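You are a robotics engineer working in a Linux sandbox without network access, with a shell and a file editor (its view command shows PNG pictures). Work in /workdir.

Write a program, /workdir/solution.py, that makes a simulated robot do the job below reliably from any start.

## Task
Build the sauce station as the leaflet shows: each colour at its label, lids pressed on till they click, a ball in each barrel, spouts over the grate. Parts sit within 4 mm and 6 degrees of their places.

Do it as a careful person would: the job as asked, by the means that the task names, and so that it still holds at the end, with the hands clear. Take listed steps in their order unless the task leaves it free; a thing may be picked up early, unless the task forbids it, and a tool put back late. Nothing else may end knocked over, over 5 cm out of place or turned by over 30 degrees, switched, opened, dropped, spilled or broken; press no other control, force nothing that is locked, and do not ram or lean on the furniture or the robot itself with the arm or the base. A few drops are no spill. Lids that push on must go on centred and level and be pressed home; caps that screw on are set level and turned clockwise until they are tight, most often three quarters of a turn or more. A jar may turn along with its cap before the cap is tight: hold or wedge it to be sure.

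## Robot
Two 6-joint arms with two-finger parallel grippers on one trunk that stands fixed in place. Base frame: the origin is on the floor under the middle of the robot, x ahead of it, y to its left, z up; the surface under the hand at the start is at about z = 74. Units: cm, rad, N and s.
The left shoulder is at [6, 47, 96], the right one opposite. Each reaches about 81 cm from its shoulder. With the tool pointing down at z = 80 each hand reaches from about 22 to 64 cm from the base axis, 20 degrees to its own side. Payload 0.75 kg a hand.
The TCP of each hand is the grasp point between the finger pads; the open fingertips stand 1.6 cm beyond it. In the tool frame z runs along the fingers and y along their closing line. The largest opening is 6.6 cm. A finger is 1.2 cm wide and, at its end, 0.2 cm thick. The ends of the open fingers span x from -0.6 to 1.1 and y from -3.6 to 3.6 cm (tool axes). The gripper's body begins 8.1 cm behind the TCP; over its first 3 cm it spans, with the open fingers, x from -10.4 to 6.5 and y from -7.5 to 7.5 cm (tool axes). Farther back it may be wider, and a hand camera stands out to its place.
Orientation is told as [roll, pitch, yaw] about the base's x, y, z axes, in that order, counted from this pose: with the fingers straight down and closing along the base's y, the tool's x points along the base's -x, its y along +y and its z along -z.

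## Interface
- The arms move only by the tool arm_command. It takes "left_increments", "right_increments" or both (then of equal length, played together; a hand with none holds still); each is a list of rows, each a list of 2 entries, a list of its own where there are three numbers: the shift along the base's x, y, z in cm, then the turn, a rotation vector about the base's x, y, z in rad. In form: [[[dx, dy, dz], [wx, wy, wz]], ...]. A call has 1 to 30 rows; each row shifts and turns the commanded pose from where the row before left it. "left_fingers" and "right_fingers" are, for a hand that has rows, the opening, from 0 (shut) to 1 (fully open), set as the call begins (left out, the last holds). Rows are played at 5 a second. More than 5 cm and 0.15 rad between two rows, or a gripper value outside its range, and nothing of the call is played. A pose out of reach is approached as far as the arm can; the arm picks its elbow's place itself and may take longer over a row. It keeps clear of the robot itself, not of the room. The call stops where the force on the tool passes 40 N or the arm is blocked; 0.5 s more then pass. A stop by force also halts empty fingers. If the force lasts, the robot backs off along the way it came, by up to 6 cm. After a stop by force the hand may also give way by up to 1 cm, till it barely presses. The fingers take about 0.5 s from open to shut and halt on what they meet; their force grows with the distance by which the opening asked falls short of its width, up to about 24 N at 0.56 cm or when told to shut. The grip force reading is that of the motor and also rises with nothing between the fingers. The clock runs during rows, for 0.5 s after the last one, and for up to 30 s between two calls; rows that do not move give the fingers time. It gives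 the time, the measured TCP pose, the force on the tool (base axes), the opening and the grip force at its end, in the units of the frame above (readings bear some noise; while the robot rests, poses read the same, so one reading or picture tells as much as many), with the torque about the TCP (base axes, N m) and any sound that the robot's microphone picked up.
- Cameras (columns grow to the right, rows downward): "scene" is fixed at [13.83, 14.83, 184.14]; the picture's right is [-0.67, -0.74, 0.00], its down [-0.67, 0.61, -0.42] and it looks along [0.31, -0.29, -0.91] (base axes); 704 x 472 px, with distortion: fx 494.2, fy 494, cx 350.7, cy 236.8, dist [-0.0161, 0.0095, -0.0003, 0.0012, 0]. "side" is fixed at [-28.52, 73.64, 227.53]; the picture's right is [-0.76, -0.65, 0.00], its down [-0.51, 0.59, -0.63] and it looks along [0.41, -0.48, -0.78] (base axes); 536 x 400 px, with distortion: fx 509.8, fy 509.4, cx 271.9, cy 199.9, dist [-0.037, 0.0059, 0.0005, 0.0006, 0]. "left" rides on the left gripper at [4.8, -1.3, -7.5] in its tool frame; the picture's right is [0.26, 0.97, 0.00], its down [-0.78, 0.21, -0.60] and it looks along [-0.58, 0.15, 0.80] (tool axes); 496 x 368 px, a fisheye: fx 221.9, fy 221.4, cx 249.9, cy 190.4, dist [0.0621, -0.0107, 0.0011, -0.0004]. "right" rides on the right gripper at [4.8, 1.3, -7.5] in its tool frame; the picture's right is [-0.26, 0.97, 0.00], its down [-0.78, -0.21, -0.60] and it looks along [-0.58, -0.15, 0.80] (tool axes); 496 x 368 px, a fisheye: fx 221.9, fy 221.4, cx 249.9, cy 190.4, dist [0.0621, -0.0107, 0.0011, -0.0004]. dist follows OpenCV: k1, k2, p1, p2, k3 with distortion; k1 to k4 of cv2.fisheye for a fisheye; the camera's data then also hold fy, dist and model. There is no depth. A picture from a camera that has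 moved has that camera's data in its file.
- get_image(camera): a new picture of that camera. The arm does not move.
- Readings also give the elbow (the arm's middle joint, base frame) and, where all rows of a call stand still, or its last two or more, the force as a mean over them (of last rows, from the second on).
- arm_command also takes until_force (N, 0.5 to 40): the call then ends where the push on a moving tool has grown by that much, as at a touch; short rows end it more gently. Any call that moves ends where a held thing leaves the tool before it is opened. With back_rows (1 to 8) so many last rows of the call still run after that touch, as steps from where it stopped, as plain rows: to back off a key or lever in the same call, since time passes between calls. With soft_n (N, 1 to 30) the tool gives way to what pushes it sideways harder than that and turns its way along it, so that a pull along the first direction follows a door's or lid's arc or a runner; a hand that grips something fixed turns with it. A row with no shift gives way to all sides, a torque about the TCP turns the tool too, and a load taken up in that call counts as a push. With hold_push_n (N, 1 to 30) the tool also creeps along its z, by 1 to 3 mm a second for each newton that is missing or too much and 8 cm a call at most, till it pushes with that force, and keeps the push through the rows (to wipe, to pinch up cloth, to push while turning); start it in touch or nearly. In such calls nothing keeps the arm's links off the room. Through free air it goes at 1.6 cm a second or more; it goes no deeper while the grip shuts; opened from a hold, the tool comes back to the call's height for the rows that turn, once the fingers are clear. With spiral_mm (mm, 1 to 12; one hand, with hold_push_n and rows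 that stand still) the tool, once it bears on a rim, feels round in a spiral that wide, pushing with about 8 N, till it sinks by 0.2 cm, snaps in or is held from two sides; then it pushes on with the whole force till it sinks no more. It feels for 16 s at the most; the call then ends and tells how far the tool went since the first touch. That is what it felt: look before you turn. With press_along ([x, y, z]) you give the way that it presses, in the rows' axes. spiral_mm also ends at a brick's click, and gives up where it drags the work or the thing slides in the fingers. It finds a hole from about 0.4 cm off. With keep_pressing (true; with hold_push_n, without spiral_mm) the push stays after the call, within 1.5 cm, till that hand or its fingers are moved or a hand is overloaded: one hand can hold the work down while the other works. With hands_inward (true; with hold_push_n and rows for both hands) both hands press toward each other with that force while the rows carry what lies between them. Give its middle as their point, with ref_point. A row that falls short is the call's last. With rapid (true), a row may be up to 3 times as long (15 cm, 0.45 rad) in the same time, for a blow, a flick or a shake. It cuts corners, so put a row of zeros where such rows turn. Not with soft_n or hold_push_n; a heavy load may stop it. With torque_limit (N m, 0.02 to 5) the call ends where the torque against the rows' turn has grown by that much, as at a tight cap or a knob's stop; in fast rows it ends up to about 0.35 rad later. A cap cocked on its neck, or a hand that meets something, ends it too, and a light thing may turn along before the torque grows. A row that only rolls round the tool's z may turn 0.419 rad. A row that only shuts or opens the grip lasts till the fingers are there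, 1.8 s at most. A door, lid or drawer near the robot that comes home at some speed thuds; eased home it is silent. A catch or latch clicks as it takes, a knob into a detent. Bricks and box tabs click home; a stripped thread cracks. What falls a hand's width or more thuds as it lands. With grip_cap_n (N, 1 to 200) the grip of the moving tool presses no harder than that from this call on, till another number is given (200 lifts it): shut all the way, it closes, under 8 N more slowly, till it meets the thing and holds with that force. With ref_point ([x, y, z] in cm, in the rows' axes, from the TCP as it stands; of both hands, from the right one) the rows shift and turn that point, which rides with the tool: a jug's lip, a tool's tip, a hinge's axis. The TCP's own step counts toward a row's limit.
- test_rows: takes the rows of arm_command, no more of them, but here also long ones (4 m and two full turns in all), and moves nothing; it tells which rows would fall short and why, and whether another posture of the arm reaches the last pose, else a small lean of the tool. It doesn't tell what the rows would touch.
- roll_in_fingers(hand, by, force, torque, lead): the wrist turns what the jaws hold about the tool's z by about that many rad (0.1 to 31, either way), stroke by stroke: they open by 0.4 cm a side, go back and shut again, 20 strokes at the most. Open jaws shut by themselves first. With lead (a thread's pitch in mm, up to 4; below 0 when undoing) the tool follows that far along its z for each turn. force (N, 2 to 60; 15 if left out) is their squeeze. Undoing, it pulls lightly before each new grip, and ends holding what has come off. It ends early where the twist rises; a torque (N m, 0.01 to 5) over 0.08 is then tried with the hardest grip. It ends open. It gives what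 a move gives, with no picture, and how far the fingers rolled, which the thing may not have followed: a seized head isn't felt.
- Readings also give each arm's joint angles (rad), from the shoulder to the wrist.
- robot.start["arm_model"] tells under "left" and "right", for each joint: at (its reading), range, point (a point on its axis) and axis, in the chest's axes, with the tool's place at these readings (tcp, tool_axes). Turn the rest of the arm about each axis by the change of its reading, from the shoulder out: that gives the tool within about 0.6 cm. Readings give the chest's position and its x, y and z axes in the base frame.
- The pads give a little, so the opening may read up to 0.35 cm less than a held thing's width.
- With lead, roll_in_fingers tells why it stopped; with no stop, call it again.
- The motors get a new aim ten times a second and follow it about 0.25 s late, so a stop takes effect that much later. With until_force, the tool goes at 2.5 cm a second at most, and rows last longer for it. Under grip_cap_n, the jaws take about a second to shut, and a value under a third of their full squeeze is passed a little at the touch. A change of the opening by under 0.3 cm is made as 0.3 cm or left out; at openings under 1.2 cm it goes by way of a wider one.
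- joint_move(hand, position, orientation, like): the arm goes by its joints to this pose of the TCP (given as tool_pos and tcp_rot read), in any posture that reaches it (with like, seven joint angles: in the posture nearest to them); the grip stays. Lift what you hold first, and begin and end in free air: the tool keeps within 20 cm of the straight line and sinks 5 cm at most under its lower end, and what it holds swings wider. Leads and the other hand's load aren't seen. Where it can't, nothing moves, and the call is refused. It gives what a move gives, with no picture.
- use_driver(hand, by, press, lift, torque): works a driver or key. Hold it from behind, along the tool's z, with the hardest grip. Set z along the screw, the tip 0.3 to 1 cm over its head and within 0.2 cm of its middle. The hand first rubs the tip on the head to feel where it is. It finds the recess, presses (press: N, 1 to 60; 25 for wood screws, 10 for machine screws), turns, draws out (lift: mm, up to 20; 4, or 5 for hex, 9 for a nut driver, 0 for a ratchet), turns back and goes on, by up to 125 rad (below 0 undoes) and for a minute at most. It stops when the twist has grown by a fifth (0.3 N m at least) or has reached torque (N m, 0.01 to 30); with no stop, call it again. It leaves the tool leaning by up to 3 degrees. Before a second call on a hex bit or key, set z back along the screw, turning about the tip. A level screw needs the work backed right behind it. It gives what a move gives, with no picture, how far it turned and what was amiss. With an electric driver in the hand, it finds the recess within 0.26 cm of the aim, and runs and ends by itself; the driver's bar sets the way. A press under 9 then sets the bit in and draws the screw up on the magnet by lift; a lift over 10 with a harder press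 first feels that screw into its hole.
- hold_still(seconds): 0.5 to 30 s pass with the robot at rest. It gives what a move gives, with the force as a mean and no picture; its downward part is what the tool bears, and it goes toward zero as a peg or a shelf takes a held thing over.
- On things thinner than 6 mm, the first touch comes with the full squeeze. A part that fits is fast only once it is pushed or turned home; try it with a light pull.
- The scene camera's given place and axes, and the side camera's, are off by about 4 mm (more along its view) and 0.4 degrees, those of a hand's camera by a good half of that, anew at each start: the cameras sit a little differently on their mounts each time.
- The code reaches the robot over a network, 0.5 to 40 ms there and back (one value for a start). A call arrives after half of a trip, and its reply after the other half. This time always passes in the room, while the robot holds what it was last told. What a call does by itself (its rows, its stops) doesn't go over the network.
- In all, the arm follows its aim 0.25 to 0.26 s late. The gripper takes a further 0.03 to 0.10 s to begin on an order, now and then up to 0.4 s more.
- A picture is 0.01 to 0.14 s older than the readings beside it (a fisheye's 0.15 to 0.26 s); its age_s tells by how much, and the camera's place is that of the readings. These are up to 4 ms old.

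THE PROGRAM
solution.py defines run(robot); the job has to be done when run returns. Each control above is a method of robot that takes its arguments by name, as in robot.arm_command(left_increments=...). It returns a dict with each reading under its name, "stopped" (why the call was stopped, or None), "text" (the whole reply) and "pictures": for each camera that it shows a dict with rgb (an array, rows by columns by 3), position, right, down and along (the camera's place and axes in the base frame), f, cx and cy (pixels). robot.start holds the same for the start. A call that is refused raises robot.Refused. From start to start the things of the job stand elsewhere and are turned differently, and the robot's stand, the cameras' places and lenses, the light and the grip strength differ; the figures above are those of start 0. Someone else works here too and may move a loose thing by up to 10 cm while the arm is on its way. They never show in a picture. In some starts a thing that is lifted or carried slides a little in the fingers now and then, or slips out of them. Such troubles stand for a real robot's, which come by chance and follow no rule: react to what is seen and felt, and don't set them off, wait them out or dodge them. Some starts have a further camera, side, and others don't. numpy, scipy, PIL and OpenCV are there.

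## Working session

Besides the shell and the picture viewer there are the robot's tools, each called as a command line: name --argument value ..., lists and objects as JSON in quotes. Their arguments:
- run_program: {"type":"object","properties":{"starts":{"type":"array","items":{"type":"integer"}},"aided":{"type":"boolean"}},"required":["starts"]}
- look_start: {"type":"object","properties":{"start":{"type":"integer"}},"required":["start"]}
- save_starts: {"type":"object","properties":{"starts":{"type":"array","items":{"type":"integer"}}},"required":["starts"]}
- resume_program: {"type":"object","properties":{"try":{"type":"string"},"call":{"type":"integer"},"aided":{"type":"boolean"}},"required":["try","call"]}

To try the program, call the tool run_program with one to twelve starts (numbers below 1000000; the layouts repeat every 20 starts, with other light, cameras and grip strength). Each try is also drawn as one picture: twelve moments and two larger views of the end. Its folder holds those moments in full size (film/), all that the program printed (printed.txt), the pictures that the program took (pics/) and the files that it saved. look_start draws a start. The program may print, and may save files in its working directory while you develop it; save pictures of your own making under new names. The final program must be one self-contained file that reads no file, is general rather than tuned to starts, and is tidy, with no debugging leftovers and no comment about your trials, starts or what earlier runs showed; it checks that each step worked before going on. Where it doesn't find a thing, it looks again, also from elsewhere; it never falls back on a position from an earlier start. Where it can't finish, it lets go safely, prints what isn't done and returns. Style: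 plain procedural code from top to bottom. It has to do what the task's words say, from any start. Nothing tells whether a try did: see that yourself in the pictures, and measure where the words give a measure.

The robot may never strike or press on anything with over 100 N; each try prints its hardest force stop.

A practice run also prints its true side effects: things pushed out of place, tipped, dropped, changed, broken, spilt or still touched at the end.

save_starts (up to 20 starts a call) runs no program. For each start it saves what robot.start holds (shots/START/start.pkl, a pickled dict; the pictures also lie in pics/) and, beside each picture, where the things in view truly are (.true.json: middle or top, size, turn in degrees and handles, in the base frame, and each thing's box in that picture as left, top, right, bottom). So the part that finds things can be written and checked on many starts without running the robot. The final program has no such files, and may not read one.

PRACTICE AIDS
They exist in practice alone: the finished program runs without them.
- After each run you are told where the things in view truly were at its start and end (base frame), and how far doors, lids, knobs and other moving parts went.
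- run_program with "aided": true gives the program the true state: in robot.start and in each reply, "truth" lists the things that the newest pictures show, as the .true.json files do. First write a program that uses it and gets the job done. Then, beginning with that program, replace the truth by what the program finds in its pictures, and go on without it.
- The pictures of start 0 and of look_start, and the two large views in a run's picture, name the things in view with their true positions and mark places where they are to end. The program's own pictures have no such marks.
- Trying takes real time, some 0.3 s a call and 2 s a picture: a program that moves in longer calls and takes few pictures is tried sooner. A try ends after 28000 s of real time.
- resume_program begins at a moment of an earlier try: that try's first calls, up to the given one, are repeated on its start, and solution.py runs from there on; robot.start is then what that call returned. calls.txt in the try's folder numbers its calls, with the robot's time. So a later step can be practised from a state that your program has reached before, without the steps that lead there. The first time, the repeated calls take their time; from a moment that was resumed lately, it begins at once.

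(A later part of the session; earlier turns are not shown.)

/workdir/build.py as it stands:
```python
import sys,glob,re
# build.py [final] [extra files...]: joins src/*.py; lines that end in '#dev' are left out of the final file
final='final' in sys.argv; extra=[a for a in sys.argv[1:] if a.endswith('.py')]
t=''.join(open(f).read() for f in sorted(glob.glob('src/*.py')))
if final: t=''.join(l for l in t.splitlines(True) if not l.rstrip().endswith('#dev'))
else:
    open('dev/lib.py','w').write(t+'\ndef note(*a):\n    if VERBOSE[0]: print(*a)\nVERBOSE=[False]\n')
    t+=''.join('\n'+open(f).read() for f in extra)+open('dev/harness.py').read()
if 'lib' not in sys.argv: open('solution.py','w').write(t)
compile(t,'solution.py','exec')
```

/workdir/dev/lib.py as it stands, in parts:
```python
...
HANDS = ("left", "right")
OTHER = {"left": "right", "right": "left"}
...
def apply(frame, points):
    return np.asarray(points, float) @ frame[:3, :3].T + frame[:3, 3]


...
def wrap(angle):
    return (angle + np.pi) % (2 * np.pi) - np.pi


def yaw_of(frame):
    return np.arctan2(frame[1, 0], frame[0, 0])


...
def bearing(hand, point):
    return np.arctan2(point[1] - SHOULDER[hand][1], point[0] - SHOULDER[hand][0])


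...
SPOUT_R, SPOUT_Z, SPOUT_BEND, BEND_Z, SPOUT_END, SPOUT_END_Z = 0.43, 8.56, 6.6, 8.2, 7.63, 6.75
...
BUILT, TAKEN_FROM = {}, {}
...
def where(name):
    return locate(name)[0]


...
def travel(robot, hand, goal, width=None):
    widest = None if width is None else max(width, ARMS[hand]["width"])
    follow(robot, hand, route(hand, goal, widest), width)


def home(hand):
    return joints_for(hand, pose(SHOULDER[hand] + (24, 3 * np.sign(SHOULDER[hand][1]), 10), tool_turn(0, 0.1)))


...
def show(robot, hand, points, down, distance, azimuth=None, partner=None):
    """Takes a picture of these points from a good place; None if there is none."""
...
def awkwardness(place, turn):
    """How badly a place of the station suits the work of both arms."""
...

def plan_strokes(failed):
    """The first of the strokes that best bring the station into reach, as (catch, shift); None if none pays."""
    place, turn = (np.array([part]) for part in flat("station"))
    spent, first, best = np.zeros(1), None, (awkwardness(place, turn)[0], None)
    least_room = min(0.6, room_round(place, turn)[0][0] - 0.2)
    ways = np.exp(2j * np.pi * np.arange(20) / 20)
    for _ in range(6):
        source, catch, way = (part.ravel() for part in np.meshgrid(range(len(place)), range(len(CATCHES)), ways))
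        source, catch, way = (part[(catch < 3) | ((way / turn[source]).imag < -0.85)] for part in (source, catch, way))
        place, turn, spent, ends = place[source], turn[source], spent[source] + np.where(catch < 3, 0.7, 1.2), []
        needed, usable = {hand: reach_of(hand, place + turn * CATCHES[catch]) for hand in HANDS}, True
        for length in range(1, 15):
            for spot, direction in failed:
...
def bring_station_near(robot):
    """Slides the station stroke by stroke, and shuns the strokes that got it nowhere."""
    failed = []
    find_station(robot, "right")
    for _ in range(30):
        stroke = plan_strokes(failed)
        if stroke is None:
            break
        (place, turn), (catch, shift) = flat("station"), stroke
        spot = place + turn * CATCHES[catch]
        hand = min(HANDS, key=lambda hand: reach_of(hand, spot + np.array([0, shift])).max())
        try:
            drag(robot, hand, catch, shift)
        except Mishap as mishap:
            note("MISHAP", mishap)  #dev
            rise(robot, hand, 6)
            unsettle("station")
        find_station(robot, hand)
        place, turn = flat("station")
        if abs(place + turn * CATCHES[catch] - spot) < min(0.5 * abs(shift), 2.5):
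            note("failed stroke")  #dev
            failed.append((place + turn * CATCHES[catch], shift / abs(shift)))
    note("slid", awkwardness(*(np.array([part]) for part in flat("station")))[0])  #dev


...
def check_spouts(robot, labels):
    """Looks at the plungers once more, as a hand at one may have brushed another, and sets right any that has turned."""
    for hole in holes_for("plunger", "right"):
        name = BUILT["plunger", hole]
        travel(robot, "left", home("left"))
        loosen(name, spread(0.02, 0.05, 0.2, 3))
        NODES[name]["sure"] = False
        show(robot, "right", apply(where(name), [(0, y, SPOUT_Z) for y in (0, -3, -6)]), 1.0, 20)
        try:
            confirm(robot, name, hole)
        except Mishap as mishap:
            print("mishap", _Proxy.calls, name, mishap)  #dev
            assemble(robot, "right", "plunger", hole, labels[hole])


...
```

```bash
cd /workdir && cat > tmp/e5.py <<'EOF'
import sys; sys.path.insert(0,'dev'); from ed import *
sub('h_slide','def plan_strokes(failed):','def plan_strokes(failed, margin, gain):')
sub('h_slide','''as (catch, shift); None if none pays."""''','''as (catch, shift); None if none gains this much."""''')
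sub('h_slide','(awkwardness(place, turn)[0], None)','(awkwardness(place, turn)[0] - gain, None)')
sub('h_slide','least_room = min(0.6, ','least_room = min(margin, ')
sub('h_slide','stroke = plan_strokes(failed)','stroke = plan_strokes(failed, 0.6, 0) or plan_strokes(failed, -0.2, 4)')
EOF
python tmp/e5.py; python build.py lib; cat dev/verify.py; sed -n 1,306p src/d_vision.py
```

```text
from tools import *
# last logged truth of every built part, in the station's frame (aided runs)
for d in sorted(glob.glob('/workdir/runs/'+sys.argv[1]+'*')):
    L=pickle.load(open(d+'/log.pkl','rb')); T=[e['reply'].get('truth',[]) for e in L['log'] if e['name']=='get_image']
    st=None; last={}
    for tt in T:
        for t in tt:
            if 'station' in t['name']: st=t
        for t in tt:
            if st and 'station' not in t['name']:
                p=apply(inverse(flat_pose(*st['centre'][:2],74,np.radians(st['yaw']))),t['centre']); h=int(np.clip(round(p[0]/8.6),-1,1))
                if abs(p[0]-8.6*h)<1.5 and abs(p[1])<6: last[t['name'].split()[-1],h]=(p,t['tilt'],t['name'],(t['yaw']-st['yaw']+90)%180-90)
    s=[]
    for k in('grate','jar','lid','barrel','ball','spring','plunger'):
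        v=[last[k,h] for h in(-1,0,1) if (k,h) in last]
        s.append(f"{k[:3]}{len(v)} z{min(x[0][2] for x in v):.1f}-{max(x[0][2] for x in v):.1f}"+(' '+''.join(x[2][0] for x in v) if k in('jar','lid','plunger') else '')+(f" y{max(abs(x[3]) for x in v):.0f}" if k in('plunger','grate') else '')+(f" t{max(x[1] for x in v)}" if k!='ball' else '') if v else k[:3]+'?')
    print(d[-3:],' | '.join(s))


# ---------------------------------------------------------------- seeing

def project(view, points):
    """Pixels of points that are given in the camera's frame."""
    x, y, z, k = points[..., 0], points[..., 1], points[..., 2], view["dist"]
    if view["model"] == "fisheye":
        r = np.sqrt(x * x + y * y) + 1e-9
        angle = np.arctan2(r, z)
        square = angle * angle
        scale = angle * (1 + square * (k[0] + square * (k[1] + square * (k[2] + square * k[3])))) / r
        u, v = x * scale, y * scale
    else:
        x, y = x / z, y / z
        square = x * x + y * y
        scale = 1 + square * (k[0] + square * (k[1] + square * k[4]))
        u = x * scale + 2 * k[2] * x * y + k[3] * (square + 2 * x * x)
        v = y * scale + 2 * k[3] * x * y + k[2] * (square + 2 * y * y)
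    return np.stack([view["f"] * u + view["cx"], view["fy"] * v + view["cy"]], -1)


def sample(image, pixels, mode=cv2.INTER_LINEAR):
    return cv2.remap(image, np.asarray(pixels, np.float32), None, mode)


def with_edges(view, image):
    """The view with this smoothed picture, its noise and a map of its edges' directions."""
    grid = np.dstack(np.meshgrid(np.arange(image.shape[1]), np.arange(image.shape[0]))).astype(np.float32)
    gx, gy = cv2.Sobel(image, -1, 1, 0, scale=0.125), cv2.Sobel(image, -1, 0, 1, scale=0.125)
    doubled = np.dstack([(gx * gx - gy * gy).sum(2), (2 * gx * gy).sum(2)])
    strength = np.sqrt(np.hypot(doubled[..., 0], doubled[..., 1])) + 1e-6
    angle = np.arctan2(doubled[..., 1], doubled[..., 0]) / 2
    across = np.dstack([np.cos(angle), np.sin(angle)])
    crest = (strength >= sample(strength, grid + across)) & (strength > sample(strength, grid - across))
    view = dict(view, image=image, maps={}, noise=max(0.7, float(np.percentile(strength[view["usable"] > 0], 40))))
    view["edges"] = doubled * (crest * view["kept"] * trust(view, strength) / strength ** 2)[..., None].astype(np.float32)
    return view


def prepare(picture, camera):
    rgb = picture["rgb"].astype(np.float32) + 8
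    usable = np.zeros(rgb.shape[:2], np.uint8)
    usable[4:-4, 4:-4] = 1
    if picture["model"] == "fisheye":
        rows, columns = np.indices(usable.shape)
        usable[np.hypot(columns - picture["cx"], rows - picture["cy"]) > 1.1 * picture["f"]] = 0
    view = dict(picture, camera=camera + " camera", dist=[float(k) for k in picture["dist"]], usable=usable, kept=usable)
    return with_edges(view, cv2.GaussianBlur(16 * np.sqrt(rgb), (0, 0), 0.7))


def layer(view, name):
    """The picture in which to look for a thing: a loose ball stands out best by its hue alone."""
    if NODES[name]["kind"] != "ball" or NODES[name]["parent"] in HANDS:
        return view
    if "hues" not in view:
        logs = np.log(cv2.GaussianBlur(view["rgb"].astype(np.float32) + 8, (0, 0), 1.0))
        view["hues"] = with_edges(view, 400 * (logs - logs.mean(2, keepdims=True)))
    return view["hues"]


def trust(view, strength):
    excess = np.maximum(strength - 2 * view["noise"], 0)
    return excess / (excess + 3)


def outline(kind, eye):
    """Points and tangents of a shape's edges as seen from a point, all in the shape's frame."""
    edges = SHAPES[kind]["edges"]
    points, tangents, radius = edges[:, :3], edges[:, 3:6], edges[:, 6:]
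    if kind == "ball":
        middle = points.mean(0)
        facing = Rotation.align_vectors([eye - middle], [(0, 0, 1)])[0].as_matrix()
        return middle + (points - middle) @ facing.T, tangents @ facing.T
    axis, sight = unit(tangents), eye - points
    sight = sight - axis * (sight * axis).sum(1, keepdims=True)
    lead = np.minimum(radius / (np.linalg.norm(sight, axis=1, keepdims=True) + 1e-9), 0.99)
    return points + radius * (lead * unit(sight) + np.sqrt(1 - lead ** 2) * np.cross(axis, unit(sight))), tangents


def behind(kind, points, eye, margin):
    """Which points a shape's solids hide from the eye, all in the shape's frame."""
    ray = eye - points
    ray[abs(ray) < 1e-9] = 1e-9
    hidden = np.zeros(len(points), bool)
    for low, high in SHAPES[kind]["boxes"]:
        a, b = (low - margin - points) / ray, (high + margin - points) / ray
        hidden |= np.minimum(np.maximum(a, b).min(1), 1) > np.maximum(np.minimum(a, b).max(1), 0)
    for x, y, r, low, high in SHAPES[kind]["cylinders"]:
        a, b = (low - margin - points[:, 2]) / ray[:, 2], (high + margin - points[:, 2]) / ray[:, 2]
        off = points[:, :2] - (x, y)
        square, cross = (ray[:, :2] ** 2).sum(1), (off * ray[:, :2]).sum(1)
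        root = np.sqrt(np.maximum(cross ** 2 - square * ((off ** 2).sum(1) - (r + margin) ** 2), 0))
        hidden |= (np.minimum(np.minimum(np.maximum(a, b), (root - cross) / square), 1)
                   > np.maximum(np.maximum(np.minimum(a, b), -(root + cross) / square), 0))
    for x, y, r, z in SHAPES[kind]["mouths"]:
        exits = points[:, :2] + ray[:, :2] * ((z - points[:, 2]) / ray[:, 2])[:, None]
        hidden &= (np.hypot(*(points[:, :2] - (x, y)).T) > r) | (np.hypot(*(exits - (x, y)).T) > r) | (eye[2] < z)
    return hidden


def robot_balls(hand, joints=None, width=None):
    """One arm and its gripper as balls in the base frame."""
    joints = (ARMS[hand]["joints"] if joints is None else joints) + NODES[hand + " joints"]["pose"]
    balls = hand_balls(hand, ARMS[hand]["width"] if width is None else width)
    tool = forward(hand, joints)[0] @ NODES[hand]["pose"]
    return np.r_[np.c_[apply(tool, balls[:, :3]), balls[:, 3]], arm_balls(hand, joints)]


def things():
    return [name for name, node in NODES.items() if node["kind"] and name not in HANDS and not node["lost"]]


def unblocked(eye, points, owners, balls):
    """Which points of the base frame neither these balls nor the other things hide from an eye."""
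    reach = np.linalg.norm(points - eye, axis=1, keepdims=True)
    along = (points - eye) / reach @ (balls[:, :3] - eye).T
    hit = (((balls[:, :3] - eye) ** 2).sum(1) - along ** 2 < (balls[:, 3] + 0.12) ** 2) & (along < reach) & (along > 0)
    seen = ~hit.any(1) | np.isin(owners, HANDS)
    for name in things():
        test = np.nonzero(seen & (owners != name))[0]
        into = inverse(where(name))
        seen[test] = ~behind(NODES[name]["kind"], apply(into, points[test]), apply(into, eye), -0.02)
    return seen


def in_sight(view, points, owners):
    """Which points of the base frame show in the picture."""
    camera = where(view["camera"])
    local = apply(inverse(camera), points)
    seen = local[:, 2] > 0.3 * np.linalg.norm(local, axis=1)
    if seen.any():
        seen[seen] = sample(view["usable"], project(view, local[seen])[None], cv2.INTER_NEAREST)[0] > 0
    balls = np.vstack([robot_balls(hand) for hand in HANDS])
    balls = balls[apply(inverse(camera), balls[:, :3])[:, 2] > balls[:, 3]]
    seen[seen] = unblocked(camera[:3, 3], points[seen], owners[seen], balls)
    return seen


def own_outline(name, eye):
    """A thing's edges that it does not hide itself, from an eye in its frame: points, tangents, groups."""
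    kind = NODES[name]["kind"]
    points, tangents = outline(kind, eye)
    keep = np.ones(len(points), bool) if kind in ("ball", "spring") else ~behind(kind, points, eye, -0.03)
    return points[keep], tangents[keep], SHAPES[kind]["group"][keep]


def visible_edges(view, names):
    """For each thing that shows, its visible edges in its own frame."""
    eye, frames = where(view["camera"])[:3, 3], {name: where(name) for name in names}
    found = {name: own_outline(name, apply(inverse(frames[name]), eye)) for name in names}
    owners = np.repeat(names, [len(found[name][0]) for name in names])
    seen = in_sight(view, np.vstack([apply(frames[name], found[name][0]) for name in names]), owners)
    return {name: [part[seen[owners == name]] for part in found[name]] for name in names if seen[owners == name].sum() >= 6}


def rate(view, points, tangents, frames, blur):
    """For many poses in the camera's frame: how much of these edges the picture shows, from -1 to 1."""
    if blur not in view["maps"]:
        view["maps"][blur] = np.clip(cv2.GaussianBlur(view["edges"], (0, 0), blur) * blur * 2.5, -1, 1)
    points, tangents, scores = points.astype(np.float32), tangents.astype(np.float32), []
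    for part in np.array_split(frames.astype(np.float32), 1 + len(frames) * len(points) // 40000):
        turns = part[:, :3, :3].transpose(0, 2, 1)
        places = points @ turns + part[:, None, :3, 3]
        pixels = project(view, places)
        stride = project(view, places + tangents @ turns) - pixels
        du, dv, edges = stride[..., 0], stride[..., 1], sample(view["maps"][blur], pixels)
        length = np.sqrt(du * du + dv * dv) + 1e-6
        weight = np.minimum(length, 4)
        agreement = (edges[..., 0] * (dv * dv - du * du) - edges[..., 1] * 2 * du * dv) / length ** 2
        scores.append((weight * np.maximum(agreement, -0.2)).sum(1) / weight.sum(1))
    return np.concatenate(scores)


def best_step(view, points, tangents, frame, cov, blurs):
    """The step of a pose, drawn with this covariance, that best lays the edges on the picture's."""
    keep = RANDOM.permutation(len(points))[:260]
    values, vectors = np.linalg.eigh(cov)
    root = vectors * np.sqrt(np.maximum(values, 0))
    draws = RANDOM.normal(size=(900, 6)) * 1.2
    draws[0] = 0
    for blur in blurs:
        scores = rate(view, points[keep], tangents[keep], frame @ nudges(draws @ root.T), blur) - 0.003 * (draws ** 2).sum(1)
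        best = draws[np.argsort(-scores)[:30]]
        picks = RANDOM.integers(30, size=(2, 420))
        scatter = 0.6 * RANDOM.normal(size=(420, 30)) @ (best - best.mean(0)) / np.sqrt(30)
        draws = np.r_[best, best[np.minimum(*picks)] + scatter]
    return root @ best[:4].mean(0)


def relative(view, name):
    """A thing's pose in the camera's frame, and the matrix from the filter's errors to steps of that pose."""
    (camera, camera_twist), (frame, twist) = locate(view["camera"]), locate(name)
    twist, back = twist - camera_twist, frame[:3, :3].T
    return inverse(camera) @ frame, np.r_[back @ (twist[:3] + np.cross(twist[3:].T, frame[:3, 3]).T), back @ twist[3:]]


def edge_rows(view, frame, points, tangents):
    """Pixels, normals and weights of edge points, and how a step of the pose moves them across the edge."""
    places = apply(frame, points)
    pixels = project(view, places)
    slopes = np.stack([(project(view, places + 1e-3 * axis) - pixels) * 1e3 for axis in frame[:3, :3].T], -1)
    stride = np.einsum("nij,nj->ni", slopes, tangents)
    normals = unit(stride[:, ::-1] * (1, -1))
    across = np.einsum("ni,nij->nj", normals, slopes)
    return pixels, normals, np.minimum(np.linalg.norm(stride, axis=1) / 4, 1), np.c_[across, np.cross(points, across)]


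def edge_offsets(view, pixels, normals, sigma):
    """How far along its normal the likeliest edge lies from each pixel, and the trust in that edge."""
    offsets = np.arange(-2.5 * sigma - 1.5, 2.5 * sigma + 1.6, 0.5)
    spots = pixels[:, None] + offsets[:, None] * normals[:, None]
    left, middle, right = (sample(view["image"], spots + side * (normals[:, None, ::-1] * (1, -1))) for side in (-1.3, 0, 1.3))
    profile = (left + middle + right) / 3
    slope = np.linalg.norm(profile[:, 2:] - profile[:, :-2], axis=2)
    askew = np.linalg.norm(left - right, axis=2)[:, 2:-2] / 2.6
    before, peak, after = slope[:, :-2], slope[:, 1:-1], slope[:, 2:]
    worth = (peak >= before) * (peak > after) * trust(view, 1.3 * peak) * (askew < 0.6 * peak + 0.5)
    pick = (np.arange(len(pixels)), (worth * np.exp(-0.5 * (offsets[2:-2] / (1.5 * sigma)) ** 2)).argmax(1))
    fine = 0.25 * (before - after)[pick] / np.minimum((before - 2 * peak + after)[pick], -1e-6)
    return offsets[2:-2][pick[1]] + np.clip(fine, -0.25, 0.25), worth[pick]


def evidence(view, frame, edges, sigma):
    """What a thing's edges tell of its pose: information matrix and vector, share found, amount in view."""
    points, tangents, groups = edges
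    pixels, normals, weights, rows = edge_rows(view, frame, points, tangents)
    offsets, worth = edge_offsets(view, pixels, normals, sigma)
    found = (weights * (worth > 0.1) * (abs(offsets) < 1.1)).sum() / weights.sum()
    sure = weights * worth / (1 + (offsets / (1.5 * sigma)) ** 2) ** 2 / (0.5 ** 2 + sigma ** 2)
    both = np.c_[rows, offsets]
    gram = both.T @ (sure[:, None] * both)
    for group in np.unique(groups):
        member = groups == group
        common, bias = sure[member] @ both[member], 0.2 ** 2 + (0.02 * np.linalg.norm(rows[member, :3], axis=1).mean()) ** 2
        gram -= np.outer(common, common) / (sure[member].sum() + 1 / bias)
    return gram[:6, :6], gram[:6, 6], found, weights.sum()


def pixel_doubt(view, frame, edges, cov):
    rows = edge_rows(view, frame, *edges[:2])[3]
    return np.sqrt(((rows @ cov) * rows).sum(1).mean())


def blurs_for(doubt):
    return (6, 4, 4, 2.5, 2.5, 1.5, 1.5) if doubt > 8 else (2.5, 2.5, 1.5, 1.5) if doubt > 3.5 else (1.5, 1.5, 1)


def observe(view, names=None):
    """Fits the things' edges and updates the filter; gives for each the share and amount of its edges found."""
    names, own = list(names or things()), NODES[view["camera"]]["parent"]
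    if own and ARMS[own]["width"] > FULL_WIDTH - 0.06 and not carried(own):
        names.append(own)
    cov, total = FILTER["cov"], np.zeros(len(FILTER["cov"]))
    seen = visible_edges(view, names)
    standing = [name for name in seen if not any(rides_on(name, hand) for hand in HANDS)]

    # Coarse search: first for the camera against all that stands, then for each thing that is still in doubt.
    rough = cov
    leader = sorted(standing, key=lambda name: -len(seen[name][0]))[:1]
    stacks = [(name, [rider for rider in seen if rides_on(rider, name)]) for name in seen]
    for name, together in [(name, standing) for name in leader] + stacks:
        frame, link = relative(view, name)
        local_cov = link @ rough @ link.T
        doubt = pixel_doubt(view, frame, seen[name], local_cov)
        if doubt > 1.5:
            moves = [inverse(frame) @ relative(view, member)[0] for member in together]
            points = np.vstack([apply(move, seen[member][0]) for move, member in zip(moves, together)])
            tangents = np.vstack([seen[member][1] @ move[:3, :3].T for move, member in zip(moves, together)])
            step = best_step(layer(view, name), points, tangents, frame, local_cov, blurs_for(doubt))
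            rows = edge_rows(view, frame, points, tangents)[3]
            firm = rows.T @ rows / len(rows) * 8
            gain = rough @ link.T @ np.linalg.solve(np.eye(6) + firm @ local_cov, firm)
            if together is not standing and rate(layer(view, name), points, tangents, frame @ nudges(step[None]), 1.5)[0] < 0.2:
                continue
            rough, total = rough - gain @ link @ rough, total + gain @ step
            correct(gain @ step)
            if doubt > 4:
                seen.update(visible_edges(view, names))

    # Fine fit of all together; a thing whose edges are mostly missing has no say.
    report = {}
    for sigma in (2.0, 1.3, 0.9, 0.7, 0.7):
        if sigma == 0.9:
            seen = visible_edges(view, names)
        info, drive = np.zeros_like(cov), np.zeros(len(cov))
        for name, edges in seen.items():
            frame, link = relative(view, name)
            matrix, vector, found, amount = evidence(layer(view, name), frame, edges, sigma)
            report[name] = (found, amount)
            if sigma > 1 or found > 0.35:
                info, drive = info + link.T @ matrix @ link, drive + link.T @ vector
        after = np.linalg.solve(np.eye(len(cov)) + cov @ info, cov)
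        step = after @ (drive + info @ total) - total
        correct(step)
        total = total + step
    FILTER["cov"] = (after + after.T) / 2
    return report


def carried(hand):
    return [name for name in things() if rides_on(name, hand)]


def in_hand():
    return carried("left") + carried("right")
```

```bash
cd /workdir && for d in runs/02[0-4]_start*; do echo -n "${d: -3}: "; grep "placed plunger" $d/notes.txt | awk '{printf "%s%s/%s ", $1,$(NF-1), $NF} END {print ""}'; done; ./py dev/verify.py 02[024] | sed 's/.*| plu/plu/' | tr '\n' ';'
```

```text
161: 
163: 
166: 
171: 
172: 
174: 
177: 
178: [744]0.44/-0.9 [776]0.39/-0.43 [837]0.94/-53.07 [873]0.14/-0.01 [879]1.08/-0.2 [884]0.61/10.16 [915]0.2/-0.58 [921]0.55/0.06 
182: 
184: 
160: [741]0.4/0.19 [772]1.09/-2.13 [813]1.17/0.01 [819]1.44/0.01 [824]1.86/-2.2 [829]1.19/-0.61 
162: [792]0.98/0.54 [818]0.77/-0.03 [845]0.93/-0.32 [851]1.5/0.29 [856]1.17/-0.35 [861]1.16/-0.74 
164: [716]0.18/3.2 [746]0.39/-0.02 [774]0.69/-0.65 [780]0.6/0.68 [785]0.69/-0.2 [790]0.44/-0.24 
167: [808]0.39/-0.36 [842]0.27/-0.41 [871]0.08/0.18 [877]0.82/-0.3 [882]0.71/-0.3 [887]0.07/0.65 
168: [733]0.47/3.55 [770]0.35/0.02 [803]0.42/-0.03 [809]1./0.4 [814]1.35/-0.25 [819]0.76/-0.55 
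169: [846]0.75/-1.23 [877]0.29/-0.07 [905]0.19/0.5 [911]0.99/-1.34 [916]0.88/-0.22 [921]0.32/1.28 
173: [760]0.62/-0.78 [788]0.39/0.34 [829]0.65/-0.23 [835]1.31/-0.71 [840]0.68/0.53 [845]0.39/-0.03 
175: [685]1.06/0.7 [720]0.89/0.13 [749]0.99/-0.23 [755]1.49/0.96 [760]1.49/-0.19 [765]1.11/-0.55 
200: [659]0.88/0.77 [701]1.21/0.28 [732]0.9/0.18 [738]1.36/0.46 [743]1.4/-0.05 [748]1.1/-0.12 
201: [734]0.97/1.36 [773]1.05/0.35 [801]1.17/-1.42 [807]1.51/1.45 [812]1.52/0.1 [817]1.16/-1.78 
203: [685]0.64/-0.1 [714]0.61/0.29 [752]0.31/-0.01 [757]0.86/-0.22 [762]0.91/0.15 [767]0.15/0.39 
205: 
206: [711]1.01/0.59 [737]0.83/0.55 [771]0.48/0.07 [777]1.72/0.48 [782]1.6/0.65 [787]0.79/-0.07 
210: [626]1.09/0.78 [653]0.51/0.3 [682]0.73/-0.22 [688]1.37/1.03 [693]1.13/-0.29 [698]0.88/-0.8 
211: [653]0.73/0.25 [690]0.57/0.43 [721]0.61/-0.59 [727]1.53/0.57 [732]1.19/0.56 [737]0.92/-1.02 
212: [751]1.48/0.8 [795]1.08/-0.1 [829]1.14/0.12 [835]1.47/0.36 [840]1.31/-0.41 [845]1.29/-0.13 
214: [698]0.68/-0.53 [726]1.04/0.24 [757]0.42/-0.35 [763]1.02/-0.07 [768]1.04/0.28 [773]0.1/0. 
216: [754]0.74/1.16 [783]0.57/0.16 [818]0.78/0.06 [824]1.42/1.27 [829]1.49/-0.04 [834]1.05/-0.29 
217: [715]0.85/-0.93 [746]0.76/0.17 [777]0.36/0.18 [783]1.22/-0.34 [788]1.08/-0.07 [793]0.09/0.92 
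219: [643]0.81/0.17 [674]0.83/-0.04 [715]0.62/-0.32 [720]1.16/-0.17 [725]0.9/0.14 [730]1.01/-1. 
223: [890]0.55/-0.52 [928]0.16/-0.37 [960]0.63/-0.68 [990]0.12/0.12 [996]1.2/0.2 [1001]1.1/-1.09 [1006]0.18/0.66 
225: [1041]0.7/7. [1072]0.58/0.39 [1098]0.97/0.29 [1125]0.63/0.42 [1131]0.89/-1.41 [1136]0.89/-0.92 [1141]0.82/-0.51 
plu?;plu?;plu?;plu?;plu3 z14.4-14.4 byr y2 t0;plu3 z14.4-14.4 byr y1 t0;plu3 z14.3-14.4 byr y1 t0;plu3 z14.4-14.4 byr y0 t0;plu3 z14.3-14.4 byr y1 t0;plu3 z14.4-14.5 byr y2 t0;plu3 z14.3-14.5 byr y1 t0;plu3 z14.4-14.4 byr y1 t0;plu3 z14.4-14.5 byr y1 t0;plu3 z14.4-14.4 byr y1 t0;
```

```bash
cd /workdir && cat > tmp/e6.py <<'EOF'
import sys; sys.path.insert(0,'dev'); from ed import *
sub('i_job','''    """Looks at the plungers once more, as a hand at one may have brushed another, and sets right any that has turned."""''',
'''    """Looks along each spout once more, as a hand at one plunger may have brushed another, and sets right any that has turned."""''')
sub('i_job','''        name = BUILT["plunger", hole]
        travel(robot, "left", home("left"))
''','''        name, facing = BUILT["plunger", hole], yaw_of(where("station")) + np.pi / 2
        spout = apply(where(name), [(0, y, SPOUT_Z) for y in (0, -3, -6)])
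        eye = min(HANDS, key=lambda hand: abs(wrap(bearing(hand, spout[0]) - facing)))
        travel(robot, OTHER[eye], home(OTHER[eye]))
''')
sub('i_job','''        show(robot, "right", apply(where(name), [(0, y, SPOUT_Z) for y in (0, -3, -6)]), 1.0, 20)
''','''        show(robot, eye, spout, 1.0, 20, facing)
''')
sub('i_job','''Looks along each spout once more, as a hand at one plunger may have brushed another, and sets right any that has turned.''','''Looks along each spout, as a hand at one plunger may have brushed another, and sets right any that has turned.''')
EOF
python tmp/e6.py; python build.py
```

```text
(no output)
```

run_program --starts '[242,225,164,168,210,161,219,166]' --aided true

```text
start 242: the program ran to its end; ended at 1581 s after 854 calls; force stops 0; side effects: none; picture: runs/028_start242/film.png
truly, at the start (base frame, cm): sauce station middle [54.0, -8.5, 77.3], turned -150.0 degrees; brown sauce jar middle [58.8, 12.5, 79.4], turned -90.0 degrees; pump barrel middle [49.0, -27.3, 80.4], turned -92.0 degrees; valve ball middle [39.8, 28.2, 75.2], turned -90.0 degrees; pump spring middle [41.5, -27.5, 76.6], turned -92.0 degrees; brown plunger middle [59.2, -40.8, 79.1], turned -92.0 degrees; yellow sauce jar middle [58.8, 29.9, 79.4], turned -90.0 degrees; pump barrel middle [48.8, -33.9, 80.4], turned -92.0 degrees; valve ball middle [39.8, 21.2, 75.2], turned -90.0 degrees; pump spring middle [41.3, -33.9, 76.6], turned -92.0 degrees; yellow plunger middle [59.6, -27.7, 79.1], turned -92.0 degrees; red sauce jar middle [58.8, 21.2, 79.4], turned -90.0 degrees; pump barrel middle [48.5, -40.5, 80.4], turned -92.0 degrees; valve ball middle [39.8, 14.2, 75.2], turned -90.0 degrees; pump spring middle [41.1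, -40.3, 76.6], turned -92.0 degrees; red plunger middle [59.4, -34.2, 79.1], turned -92.0 degrees
truly, at the end (base frame, cm): sauce station middle [41.2, -7.3, 77.3], turned -89.0 degrees; brown sauce jar middle [44.3, 1.3, 80.2], turned -107.0 degrees; pump barrel middle [44.6, -15.8, 82.4], turned -79.0 degrees; valve ball middle [44.3, 1.3, 78.4], turned -110.0 degrees; pump spring middle [44.2, 1.3, 88.9], turned -116.0 degrees; brown plunger middle [41.2, 1.2, 88.4], turned -89.0 degrees; yellow sauce jar middle [44.4, -7.2, 80.2], turned -149.0 degrees; pump barrel middle [44.2, 1.3, 82.4], turned -80.0 degrees; valve ball middle [44.4, -7.2, 78.4], turned -110.0 degrees; pump spring middle [44.4, -7.3, 88.9], turned -73.0 degrees; yellow plunger middle [41.4, -7.3, 88.4], turned -89.0 degrees; red sauce jar middle [44.5, -15.9, 80.2], turned -150.0 degrees; pump barrel middle [44.4, -7.3, 82.4], turned -61.0 degrees; valve ball middle [44.6, -15.9, 78.4], turned -134.0 degrees; pump spring middle [44.5, -15.9, 88.9], turned -67.0 degrees; red plunger middle [41.5, -15.9, 88.4], turned -89.0 degrees
mishap 175 grate the grate does not sit right
mishap 262 jar 2 the jar is not where it was
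The sauce station is built.
calls 854 real 1352 cpu 179

start 225: the program ran to its end; ended at 1513 s after 836 calls; force stops 0; side effects: none; picture: runs/028_start225/film.png
truly, at the start (base frame, cm): sauce station middle [57.2, -2.6, 77.3], turned -90.0 degrees; brown sauce jar middle [66.8, 18.2, 79.4], turned -89.0 degrees; pump barrel middle [55.1, -21.5, 80.4], turned -88.0 degrees; valve ball middle [47.5, 33.6, 75.2], turned -89.0 degrees; pump spring middle [47.6, -22.2, 76.6], turned -88.0 degrees; brown plunger middle [66.0, -34.4, 79.1], turned -88.0 degrees; yellow sauce jar middle [66.5, 35.6, 79.4], turned -89.0 degrees; pump barrel middle [55.2, -28.1, 80.4], turned -88.0 degrees; valve ball middle [47.6, 26.6, 75.2], turned -89.0 degrees; pump spring middle [47.7, -28.6, 76.6], turned -88.0 degrees; yellow plunger middle [65.7, -21.2, 79.1], turned -88.0 degrees; red sauce jar middle [66.6, 26.9, 79.4], turned -89.0 degrees; pump barrel middle [55.4, -34.7, 80.4], turned -88.0 degrees; valve ball middle [47.8, 19.6, 75.2], turned -89.0 degrees; pump spring middle [47.9, -35.0, 76.6], turned -88.0 degrees; red plunger middle [65.9, -27.8, 79.1], turned -88.0 degrees
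truly, at the end (base frame, cm): sauce station middle [48.2, -3.4, 77.3], turned -88.0 degrees; brown sauce jar middle [51.1, 5.4, 80.2], turned -87.0 degrees; pump barrel middle [51.4, -3.3, 82.4], turned -77.0 degrees; valve ball middle [51.1, 5.4, 78.4], turned -102.0 degrees; pump spring middle [51.1, 5.4, 88.9], turned -116.0 degrees; brown plunger middle [48.1, 5.2, 88.4], turned -85.0 degrees; yellow sauce jar middle [51.5, -3.3, 80.2], turned -107.0 degrees; pump barrel middle [51.1, 5.4, 82.4], turned -27.0 degrees; valve ball middle [51.4, -3.3, 78.4], turned -108.0 degrees; pump spring middle [51.4, -3.3, 88.9], turned -105.0 degrees; yellow plunger middle [48.3, -3.4, 88.4], turned -88.0 degrees; red sauce jar middle [51.8, -11.8, 80.2], turned -148.0 degrees; pump barrel middle [51.8, -11.8, 82.4], turned -69.0 degrees; valve ball middle [51.9, -11.8, 78.4], turned -68.0 degrees; pump spring middle [51.9, -11.7, 88.9], turned -71.0 degrees; red plunger middle [48.8, -11.9, 88.4], turned -87.0 degrees
mishap 121 jar 1 a pose is out of reach
mishap 145 jar 1 the jar has only got as far as a nearer seat
mishap 705 plunger 2 the plunger does not go in
The sauce station is built.
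calls 836 real 1387 cpu 173

start 164: the program ran to its end; ended at 1462 s after 814 calls; force stops 0; side effects: none; picture: runs/028_start164/film.png
truly, at the start (base frame, cm): sauce station middle [56.3, -4.6, 77.3], turned 91.0 degrees; brown sauce jar middle [61.9, 17.9, 79.4], turned -89.0 degrees; pump barrel middle [48.0, -26.2, 80.4], turned -95.0 degrees; valve ball middle [42.7, 33.4, 75.2], turned -89.0 degrees; pump spring middle [40.4, -26.0, 76.6], turned -95.0 degrees; brown plunger middle [57.3, -40.4, 79.1], turned -95.0 degrees; yellow sauce jar middle [61.7, 35.3, 79.4], turned -89.0 degrees; pump barrel middle [47.4, -32.8, 80.4], turned -95.0 degrees; valve ball middle [42.8, 26.4, 75.2], turned -89.0 degrees; pump spring middle [39.9, -32.4, 76.6], turned -95.0 degrees; yellow plunger middle [58.5, -27.2, 79.1], turned -95.0 degrees; red sauce jar middle [61.8, 26.6, 79.4], turned -89.0 degrees; pump barrel middle [46.7, -39.4, 80.4], turned -95.0 degrees; valve ball middle [42.9, 19.4, 75.2], turned -89.0 degrees; pump spring middle [39.3, -38.8, 76.6], turned -95.0 degrees; red plunger middle [57.9, -33.8, 79.1], turned -95.0 degrees
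truly, at the end (base frame, cm): sauce station middle [46.2, -3.7, 77.3], turned 0.0 degrees; brown sauce jar middle [37.7, -0.5, 80.2], turned -115.0 degrees; pump barrel middle [46.2, -0.5, 82.4], turned -56.0 degrees; valve ball middle [37.6, -0.6, 78.4], turned -127.0 degrees; pump spring middle [54.8, -0.4, 88.9], turned -136.0 degrees; brown plunger middle [37.7, -3.6, 88.4], turned 0.0 degrees; yellow sauce jar middle [46.2, -0.5, 80.2], turned -128.0 degrees; pump barrel middle [54.8, -0.5, 82.4], turned -37.0 degrees; valve ball middle [46.2, -0.5, 78.4], turned -98.0 degrees; pump spring middle [46.2, -0.5, 88.8], turned -24.0 degrees; yellow plunger middle [46.2, -3.4, 88.3], turned 0.0 degrees; red sauce jar middle [54.9, -0.5, 80.2], turned -70.0 degrees; pump barrel middle [37.7, -0.5, 82.4], turned -49.0 degrees; valve ball middle [54.8, -0.4, 78.4], turned -111.0 degrees; pump spring middle [37.8, -0.4, 88.9], turned -50.0 degrees; red plunger middle [54.8, -3.6, 88.4], turned -1.0 degrees
mishap 629 spring 1 the spring does not go in
The sauce station is built.
calls 814 real 1334 cpu 163

start 168: the program ran to its end; ended at 1347 s after 745 calls; force stops 0; side effects: none; picture: runs/028_start168/film.png
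truly, at the start (base frame, cm): sauce station middle [46.7, -3.8, 77.3], turned -89.0 degrees; brown sauce jar middle [54.3, 16.9, 79.4], turned -89.0 degrees; pump barrel middle [42.3, -26.5, 80.4], turned -94.0 degrees; valve ball middle [35.0, 32.3, 75.2], turned -89.0 degrees; pump spring middle [34.8, -26.5, 76.6], turned -94.0 degrees; brown plunger middle [52.1, -40.4, 79.1], turned -94.0 degrees; yellow sauce jar middle [54.0, 34.3, 79.4], turned -89.0 degrees; pump barrel middle [41.9, -33.1, 80.4], turned -94.0 degrees; valve ball middle [35.1, 25.3, 75.2], turned -89.0 degrees; pump spring middle [34.4, -32.9, 76.6], turned -94.0 degrees; yellow plunger middle [53.0, -27.2, 79.1], turned -94.0 degrees; red sauce jar middle [54.1, 25.6, 79.4], turned -89.0 degrees; pump barrel middle [41.5, -39.7, 80.4], turned -94.0 degrees; valve ball middle [35.2, 18.3, 75.2], turned -89.0 degrees; pump spring middle [34.0, -39.3, 76.6], turned -94.0 degrees; red plunger middle [52.5, -33.8, 79.1], turned -94.0 degrees
truly, at the end (base frame, cm): sauce station middle [36.9, -4.0, 77.3], turned -89.0 degrees; brown sauce jar middle [40.0, 4.7, 80.2], turned -107.0 degrees; pump barrel middle [40.2, -12.5, 82.4], turned -78.0 degrees; valve ball middle [40.0, 4.8, 78.4], turned -111.0 degrees; pump spring middle [40.0, 4.7, 88.9], turned -125.0 degrees; brown plunger middle [37.0, 4.7, 88.4], turned -89.0 degrees; yellow sauce jar middle [40.2, -3.9, 80.2], turned -139.0 degrees; pump barrel middle [40.1, 4.7, 82.4], turned -28.0 degrees; valve ball middle [40.0, -3.9, 78.4], turned -112.0 degrees; pump spring middle [40.1, -3.8, 88.9], turned -77.0 degrees; yellow plunger middle [37.0, -3.9, 88.4], turned -89.0 degrees; red sauce jar middle [40.3, -12.5, 80.2],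 turned -79.0 degrees; pump barrel middle [40.1, -3.9, 82.4], turned -56.0 degrees; valve ball middle [40.2, -12.4, 78.4], turned -107.0 degrees; pump spring middle [40.2, -12.5, 88.9], turned -66.0 degrees; red plunger middle [37.2, -12.5, 88.4], turned -89.0 degrees
The sauce station is built.
calls 745 real 1197 cpu 157

start 210: the program ran to its end; ended at 1424 s after 810 calls; force stops 0; side effects: none; picture: runs/028_start210/film.png
truly, at the start (base frame, cm): sauce station middle [43.7, -4.5, 77.3], turned -86.0 degrees; brown sauce jar middle [48.8, 17.5, 79.4], turned -90.0 degrees; pump barrel middle [37.1, -25.5, 80.4], turned -84.0 degrees; valve ball middle [29.8, 33.2, 75.2], turned -90.0 degrees; pump spring middle [29.7, -26.8, 76.6], turned -84.0 degrees; brown plunger middle [49.1, -37.4, 79.1], turned -84.0 degrees; yellow sauce jar middle [48.8, 34.9, 79.4], turned -90.0 degrees; pump barrel middle [37.8, -32.0, 80.4], turned -84.0 degrees; valve ball middle [29.8, 26.2, 75.2], turned -90.0 degrees; pump spring middle [30.4, -33.2, 76.6], turned -84.0 degrees; yellow plunger middle [47.6, -24.3, 79.1], turned -84.0 degrees; red sauce jar middle [48.8, 26.2, 79.4], turned -90.0 degrees; pump barrel middle [38.5, -38.6, 80.4], turned -84.0 degrees; valve ball middle [29.8, 19.2, 75.2], turned -90.0 degrees; pump spring middle [31.1, -39.5, 76.6], turned -84.0 degrees; red plunger middle [48.4, -30.9, 79.1], turned -84.0 degrees
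truly, at the end (base frame, cm): sauce station middle [38.1, -3.6, 77.3], turned -85.0 degrees; brown sauce jar middle [40.5, 5.3, 80.2], turned -115.0 degrees; pump barrel middle [42.0, -12.0, 82.5], turned -74.0 degrees; valve ball middle [40.5, 5.2, 78.4], turned -112.0 degrees; pump spring middle [40.5, 5.2, 88.9], turned -124.0 degrees; brown plunger middle [37.5, 4.9, 88.4], turned -83.0 degrees; yellow sauce jar middle [41.3, -3.3, 80.2], turned -145.0 degrees; pump barrel middle [40.5, 5.2, 82.4], turned -83.0 degrees; valve ball middle [41.4, -3.4, 78.4], turned -105.0 degrees; pump spring middle [41.4, -3.3, 88.9], turned -70.0 degrees; yellow plunger middle [38.3, -3.5, 88.4], turned -85.0 degrees; red sauce jar middle [42.0, -11.9, 80.2], turned -73.0 degrees; pump barrel middle [41.3, -3.3, 82.4], turned -46.0 degrees; valve ball middle [42.2, -12.0, 78.5], turned -99.0 degrees; pump spring middle [42.1, -11.9, 89.0], turned -61.0 degrees; red plunger middle [39.0, -12.1, 88.5], turned -86.0 degrees
mishap 732 plunger 0 the plunger does not sit right
The sauce station is built.
calls 810 real 1312 cpu 166

start 161: the program ran to its end; ended at 1385 s after 774 calls; force stops 0; side effects: none; picture: runs/028_start161/film.png
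truly, at the start (base frame, cm): sauce station middle [43.6, -4.4, 77.3], turned -88.0 degrees; brown sauce jar middle [53.8, 17.5, 79.4], turned -90.0 degrees; pump barrel middle [40.7, -24.7, 80.4], turned -87.0 degrees; valve ball middle [34.8, 33.2, 75.2], turned -90.0 degrees; pump spring middle [33.2, -25.7, 76.6], turned -87.0 degrees; brown plunger middle [52.0, -37.3, 79.1], turned -87.0 degrees; yellow sauce jar middle [53.8, 34.9, 79.4], turned -90.0 degrees; pump barrel middle [41.0, -31.3, 80.4], turned -87.0 degrees; valve ball middle [34.8, 26.2, 75.2], turned -90.0 degrees; pump spring middle [33.5, -32.1, 76.6], turned -87.0 degrees; yellow plunger middle [51.3, -24.1, 79.1], turned -87.0 degrees; red sauce jar middle [53.8, 26.2, 79.4], turned -90.0 degrees; pump barrel middle [41.4, -37.9, 80.4], turned -87.0 degrees; valve ball middle [34.8, 19.2, 75.2], turned -90.0 degrees; pump spring middle [33.9, -38.4, 76.6], turned -87.0 degrees; red plunger middle [51.6, -30.7, 79.1], turned -87.0 degrees
truly, at the end (base frame, cm): sauce station middle [39.2, -3.6, 77.3], turned -87.0 degrees; brown sauce jar middle [42.1, 5.2, 80.2], turned -107.0 degrees; pump barrel middle [42.5, -3.5, 82.4], turned -75.0 degrees; pump spring middle [42.1, 5.3, 88.9], turned -123.0 degrees; brown plunger middle [39.0, 5.0, 88.4], turned -86.0 degrees; yellow sauce jar middle [42.5, -3.4, 80.2], turned -138.0 degrees; pump barrel middle [42.1, 5.3, 82.4], turned -85.0 degrees; pump spring middle [42.5, -3.5, 88.9], turned -91.0 degrees; yellow plunger middle [39.5, -3.6, 88.4], turned -87.0 degrees; red sauce jar middle [42.8, -12.0, 80.2], turned -78.0 degrees; pump barrel middle [42.8, -12.0, 82.4], turned -59.0 degrees; pump spring middle [42.8, -12.0, 88.9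], turned -67.0 degrees; red plunger middle [39.8, -12.1, 88.4], turned -87.0 degrees; drip grate middle [34.6, -3.8, 76.1], turned 93.0 degrees; brown pump lid middle [42.1, 5.2, 85.4], turned 168.0 degrees; yellow pump lid middle [42.5, -3.4, 85.4], turned 93.0 degrees
The sauce station is built.
calls 774 real 1310 cpu 164

start 219: the program ran to its end; ended at 1475 s after 840 calls; force stops 0; side effects: none; picture: runs/028_start219/film.png
truly, at the start (base frame, cm): sauce station middle [55.5, -3.9, 77.3], turned -44.0 degrees; brown sauce jar middle [58.8, 17.5, 79.4], turned -90.0 degrees; pump barrel middle [47.7, -25.0, 80.4], turned -87.0 degrees; valve ball middle [39.8, 33.2, 75.2], turned -90.0 degrees; pump spring middle [40.2, -25.9, 76.6], turned -87.0 degrees; brown plunger middle [59.0, -37.6, 79.1], turned -87.0 degrees; yellow sauce jar middle [58.8, 34.9, 79.4], turned -90.0 degrees; pump barrel middle [48.0, -31.6, 80.4], turned -87.0 degrees; valve ball middle [39.8, 26.2, 75.2], turned -90.0 degrees; pump spring middle [40.6, -32.3, 76.6], turned -87.0 degrees; yellow plunger middle [58.3, -24.4, 79.1], turned -87.0 degrees; red sauce jar middle [58.8, 26.2, 79.4], turned -90.0 degrees; pump barrel middle [48.4, -38.2, 80.4], turned -87.0 degrees; valve ball middle [39.8, 19.2, 75.2], turned -90.0 degrees; pump spring middle [40.9, -38.6, 76.6], turned -87.0 degrees; red plunger middle [58.6, -31.0, 79.1], turned -87.0 degrees
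truly, at the end (base frame, cm): sauce station middle [47.0, -5.5, 77.3], turned -3.0 degrees; brown sauce jar middle [38.7, -1.8, 80.2], turned -114.0 degrees; pump barrel middle [47.3, -2.2, 82.4], turned -63.0 degrees; valve ball middle [38.7, -1.7, 78.4], turned -124.0 degrees; pump spring middle [55.8, -2.5, 88.9], turned -120.0 degrees; brown plunger middle [38.6, -4.7, 88.4], turned -3.0 degrees; yellow sauce jar middle [47.2, -2.3, 80.2], turned -154.0 degrees; pump barrel middle [38.7, -1.7, 82.4], turned -53.0 degrees; valve ball middle [47.3, -2.2, 78.4], turned -123.0 degrees; pump spring middle [47.3, -2.1, 88.9], turned -112.0 degrees; yellow plunger middle [47.2, -5.2, 88.4], turned -3.0 degrees; red sauce jar middle [55.8, -2.7, 80.2], turned -61.0 degrees; pump barrel middle [55.8, -2.6, 82.4], turned -85.0 degrees; valve ball middle [55.9, -2.5, 78.4], turned -104.0 degrees; pump spring middle [38.8, -1.7, 88.9], turned -53.0 degrees; red plunger middle [55.6, -5.7, 88.4], turned -3.0 degrees
mishap 802 plunger 2 the plunger does not sit right
The sauce station is built.
calls 840 real 1373 cpu 166

start 166: the program ran to its end; ended at 1379 s after 768 calls; force stops 0; side effects: none; picture: runs/028_start166/film.png
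truly, at the start (base frame, cm): sauce station middle [48.7, -9.1, 77.3], turned -86.0 degrees; brown sauce jar middle [59.0, 11.9, 79.4], turned -95.0 degrees; pump barrel middle [49.5, -30.2, 80.4], turned -96.0 degrees; valve ball middle [41.3, 29.0, 75.2], turned -95.0 degrees; pump spring middle [42.0, -29.9, 76.6], turned -96.0 degrees; brown plunger middle [58.8, -44.4, 79.1], turned -96.0 degrees; yellow sauce jar middle [60.3, 29.2, 79.4], turned -95.0 degrees; pump barrel middle [48.9, -36.7, 80.4], turned -96.0 degrees; valve ball middle [40.7, 22.1, 75.2], turned -95.0 degrees; pump spring middle [41.4, -36.3, 76.6], turned -96.0 degrees; yellow plunger middle [60.1, -31.2, 79.1], turned -96.0 degrees; red sauce jar middle [59.7, 20.6, 79.4], turned -95.0 degrees; pump barrel middle [48.2, -43.3, 80.4], turned -96.0 degrees; valve ball middle [40.2, 15.1, 75.2], turned -95.0 degrees; pump spring middle [40.8, -42.7, 76.6], turned -96.0 degrees; red plunger middle [59.5, -37.8, 79.1], turned -96.0 degrees
truly, at the end (base frame, cm): sauce station middle [41.8, -7.4, 77.3], turned -89.0 degrees; brown sauce jar middle [44.8, 1.2, 80.2], turned -108.0 degrees; pump barrel middle [45.1, -16.0, 82.4], turned -78.0 degrees; valve ball middle [44.9, 1.3, 78.4], turned -116.0 degrees; pump spring middle [44.8, 1.2, 88.9], turned -110.0 degrees; brown plunger middle [41.9, 1.1, 88.4], turned -88.0 degrees; yellow sauce jar middle [45.0, -7.4, 80.2], turned -118.0 degrees; pump barrel middle [44.9, 1.2, 82.4], turned -80.0 degrees; valve ball middle [44.9, -7.5, 78.4], turned -120.0 degrees; pump spring middle [44.9, -7.5, 88.9], turned -77.0 degrees; yellow plunger middle [41.9, -7.5, 88.4], turned -89.0 degrees; red sauce jar middle [45.1, -15.9, 80.2],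 turned -149.0 degrees; pump barrel middle [45.0, -7.5, 82.4], turned -62.0 degrees; valve ball middle [45.2, -16.0, 78.4], turned -92.0 degrees; pump spring middle [45.1, -16.0, 88.9], turned -66.0 degrees; red plunger middle [42.0, -16.0, 88.4], turned -89.0 degrees
The sauce station is built.
calls 768 real 1290 cpu 157
```

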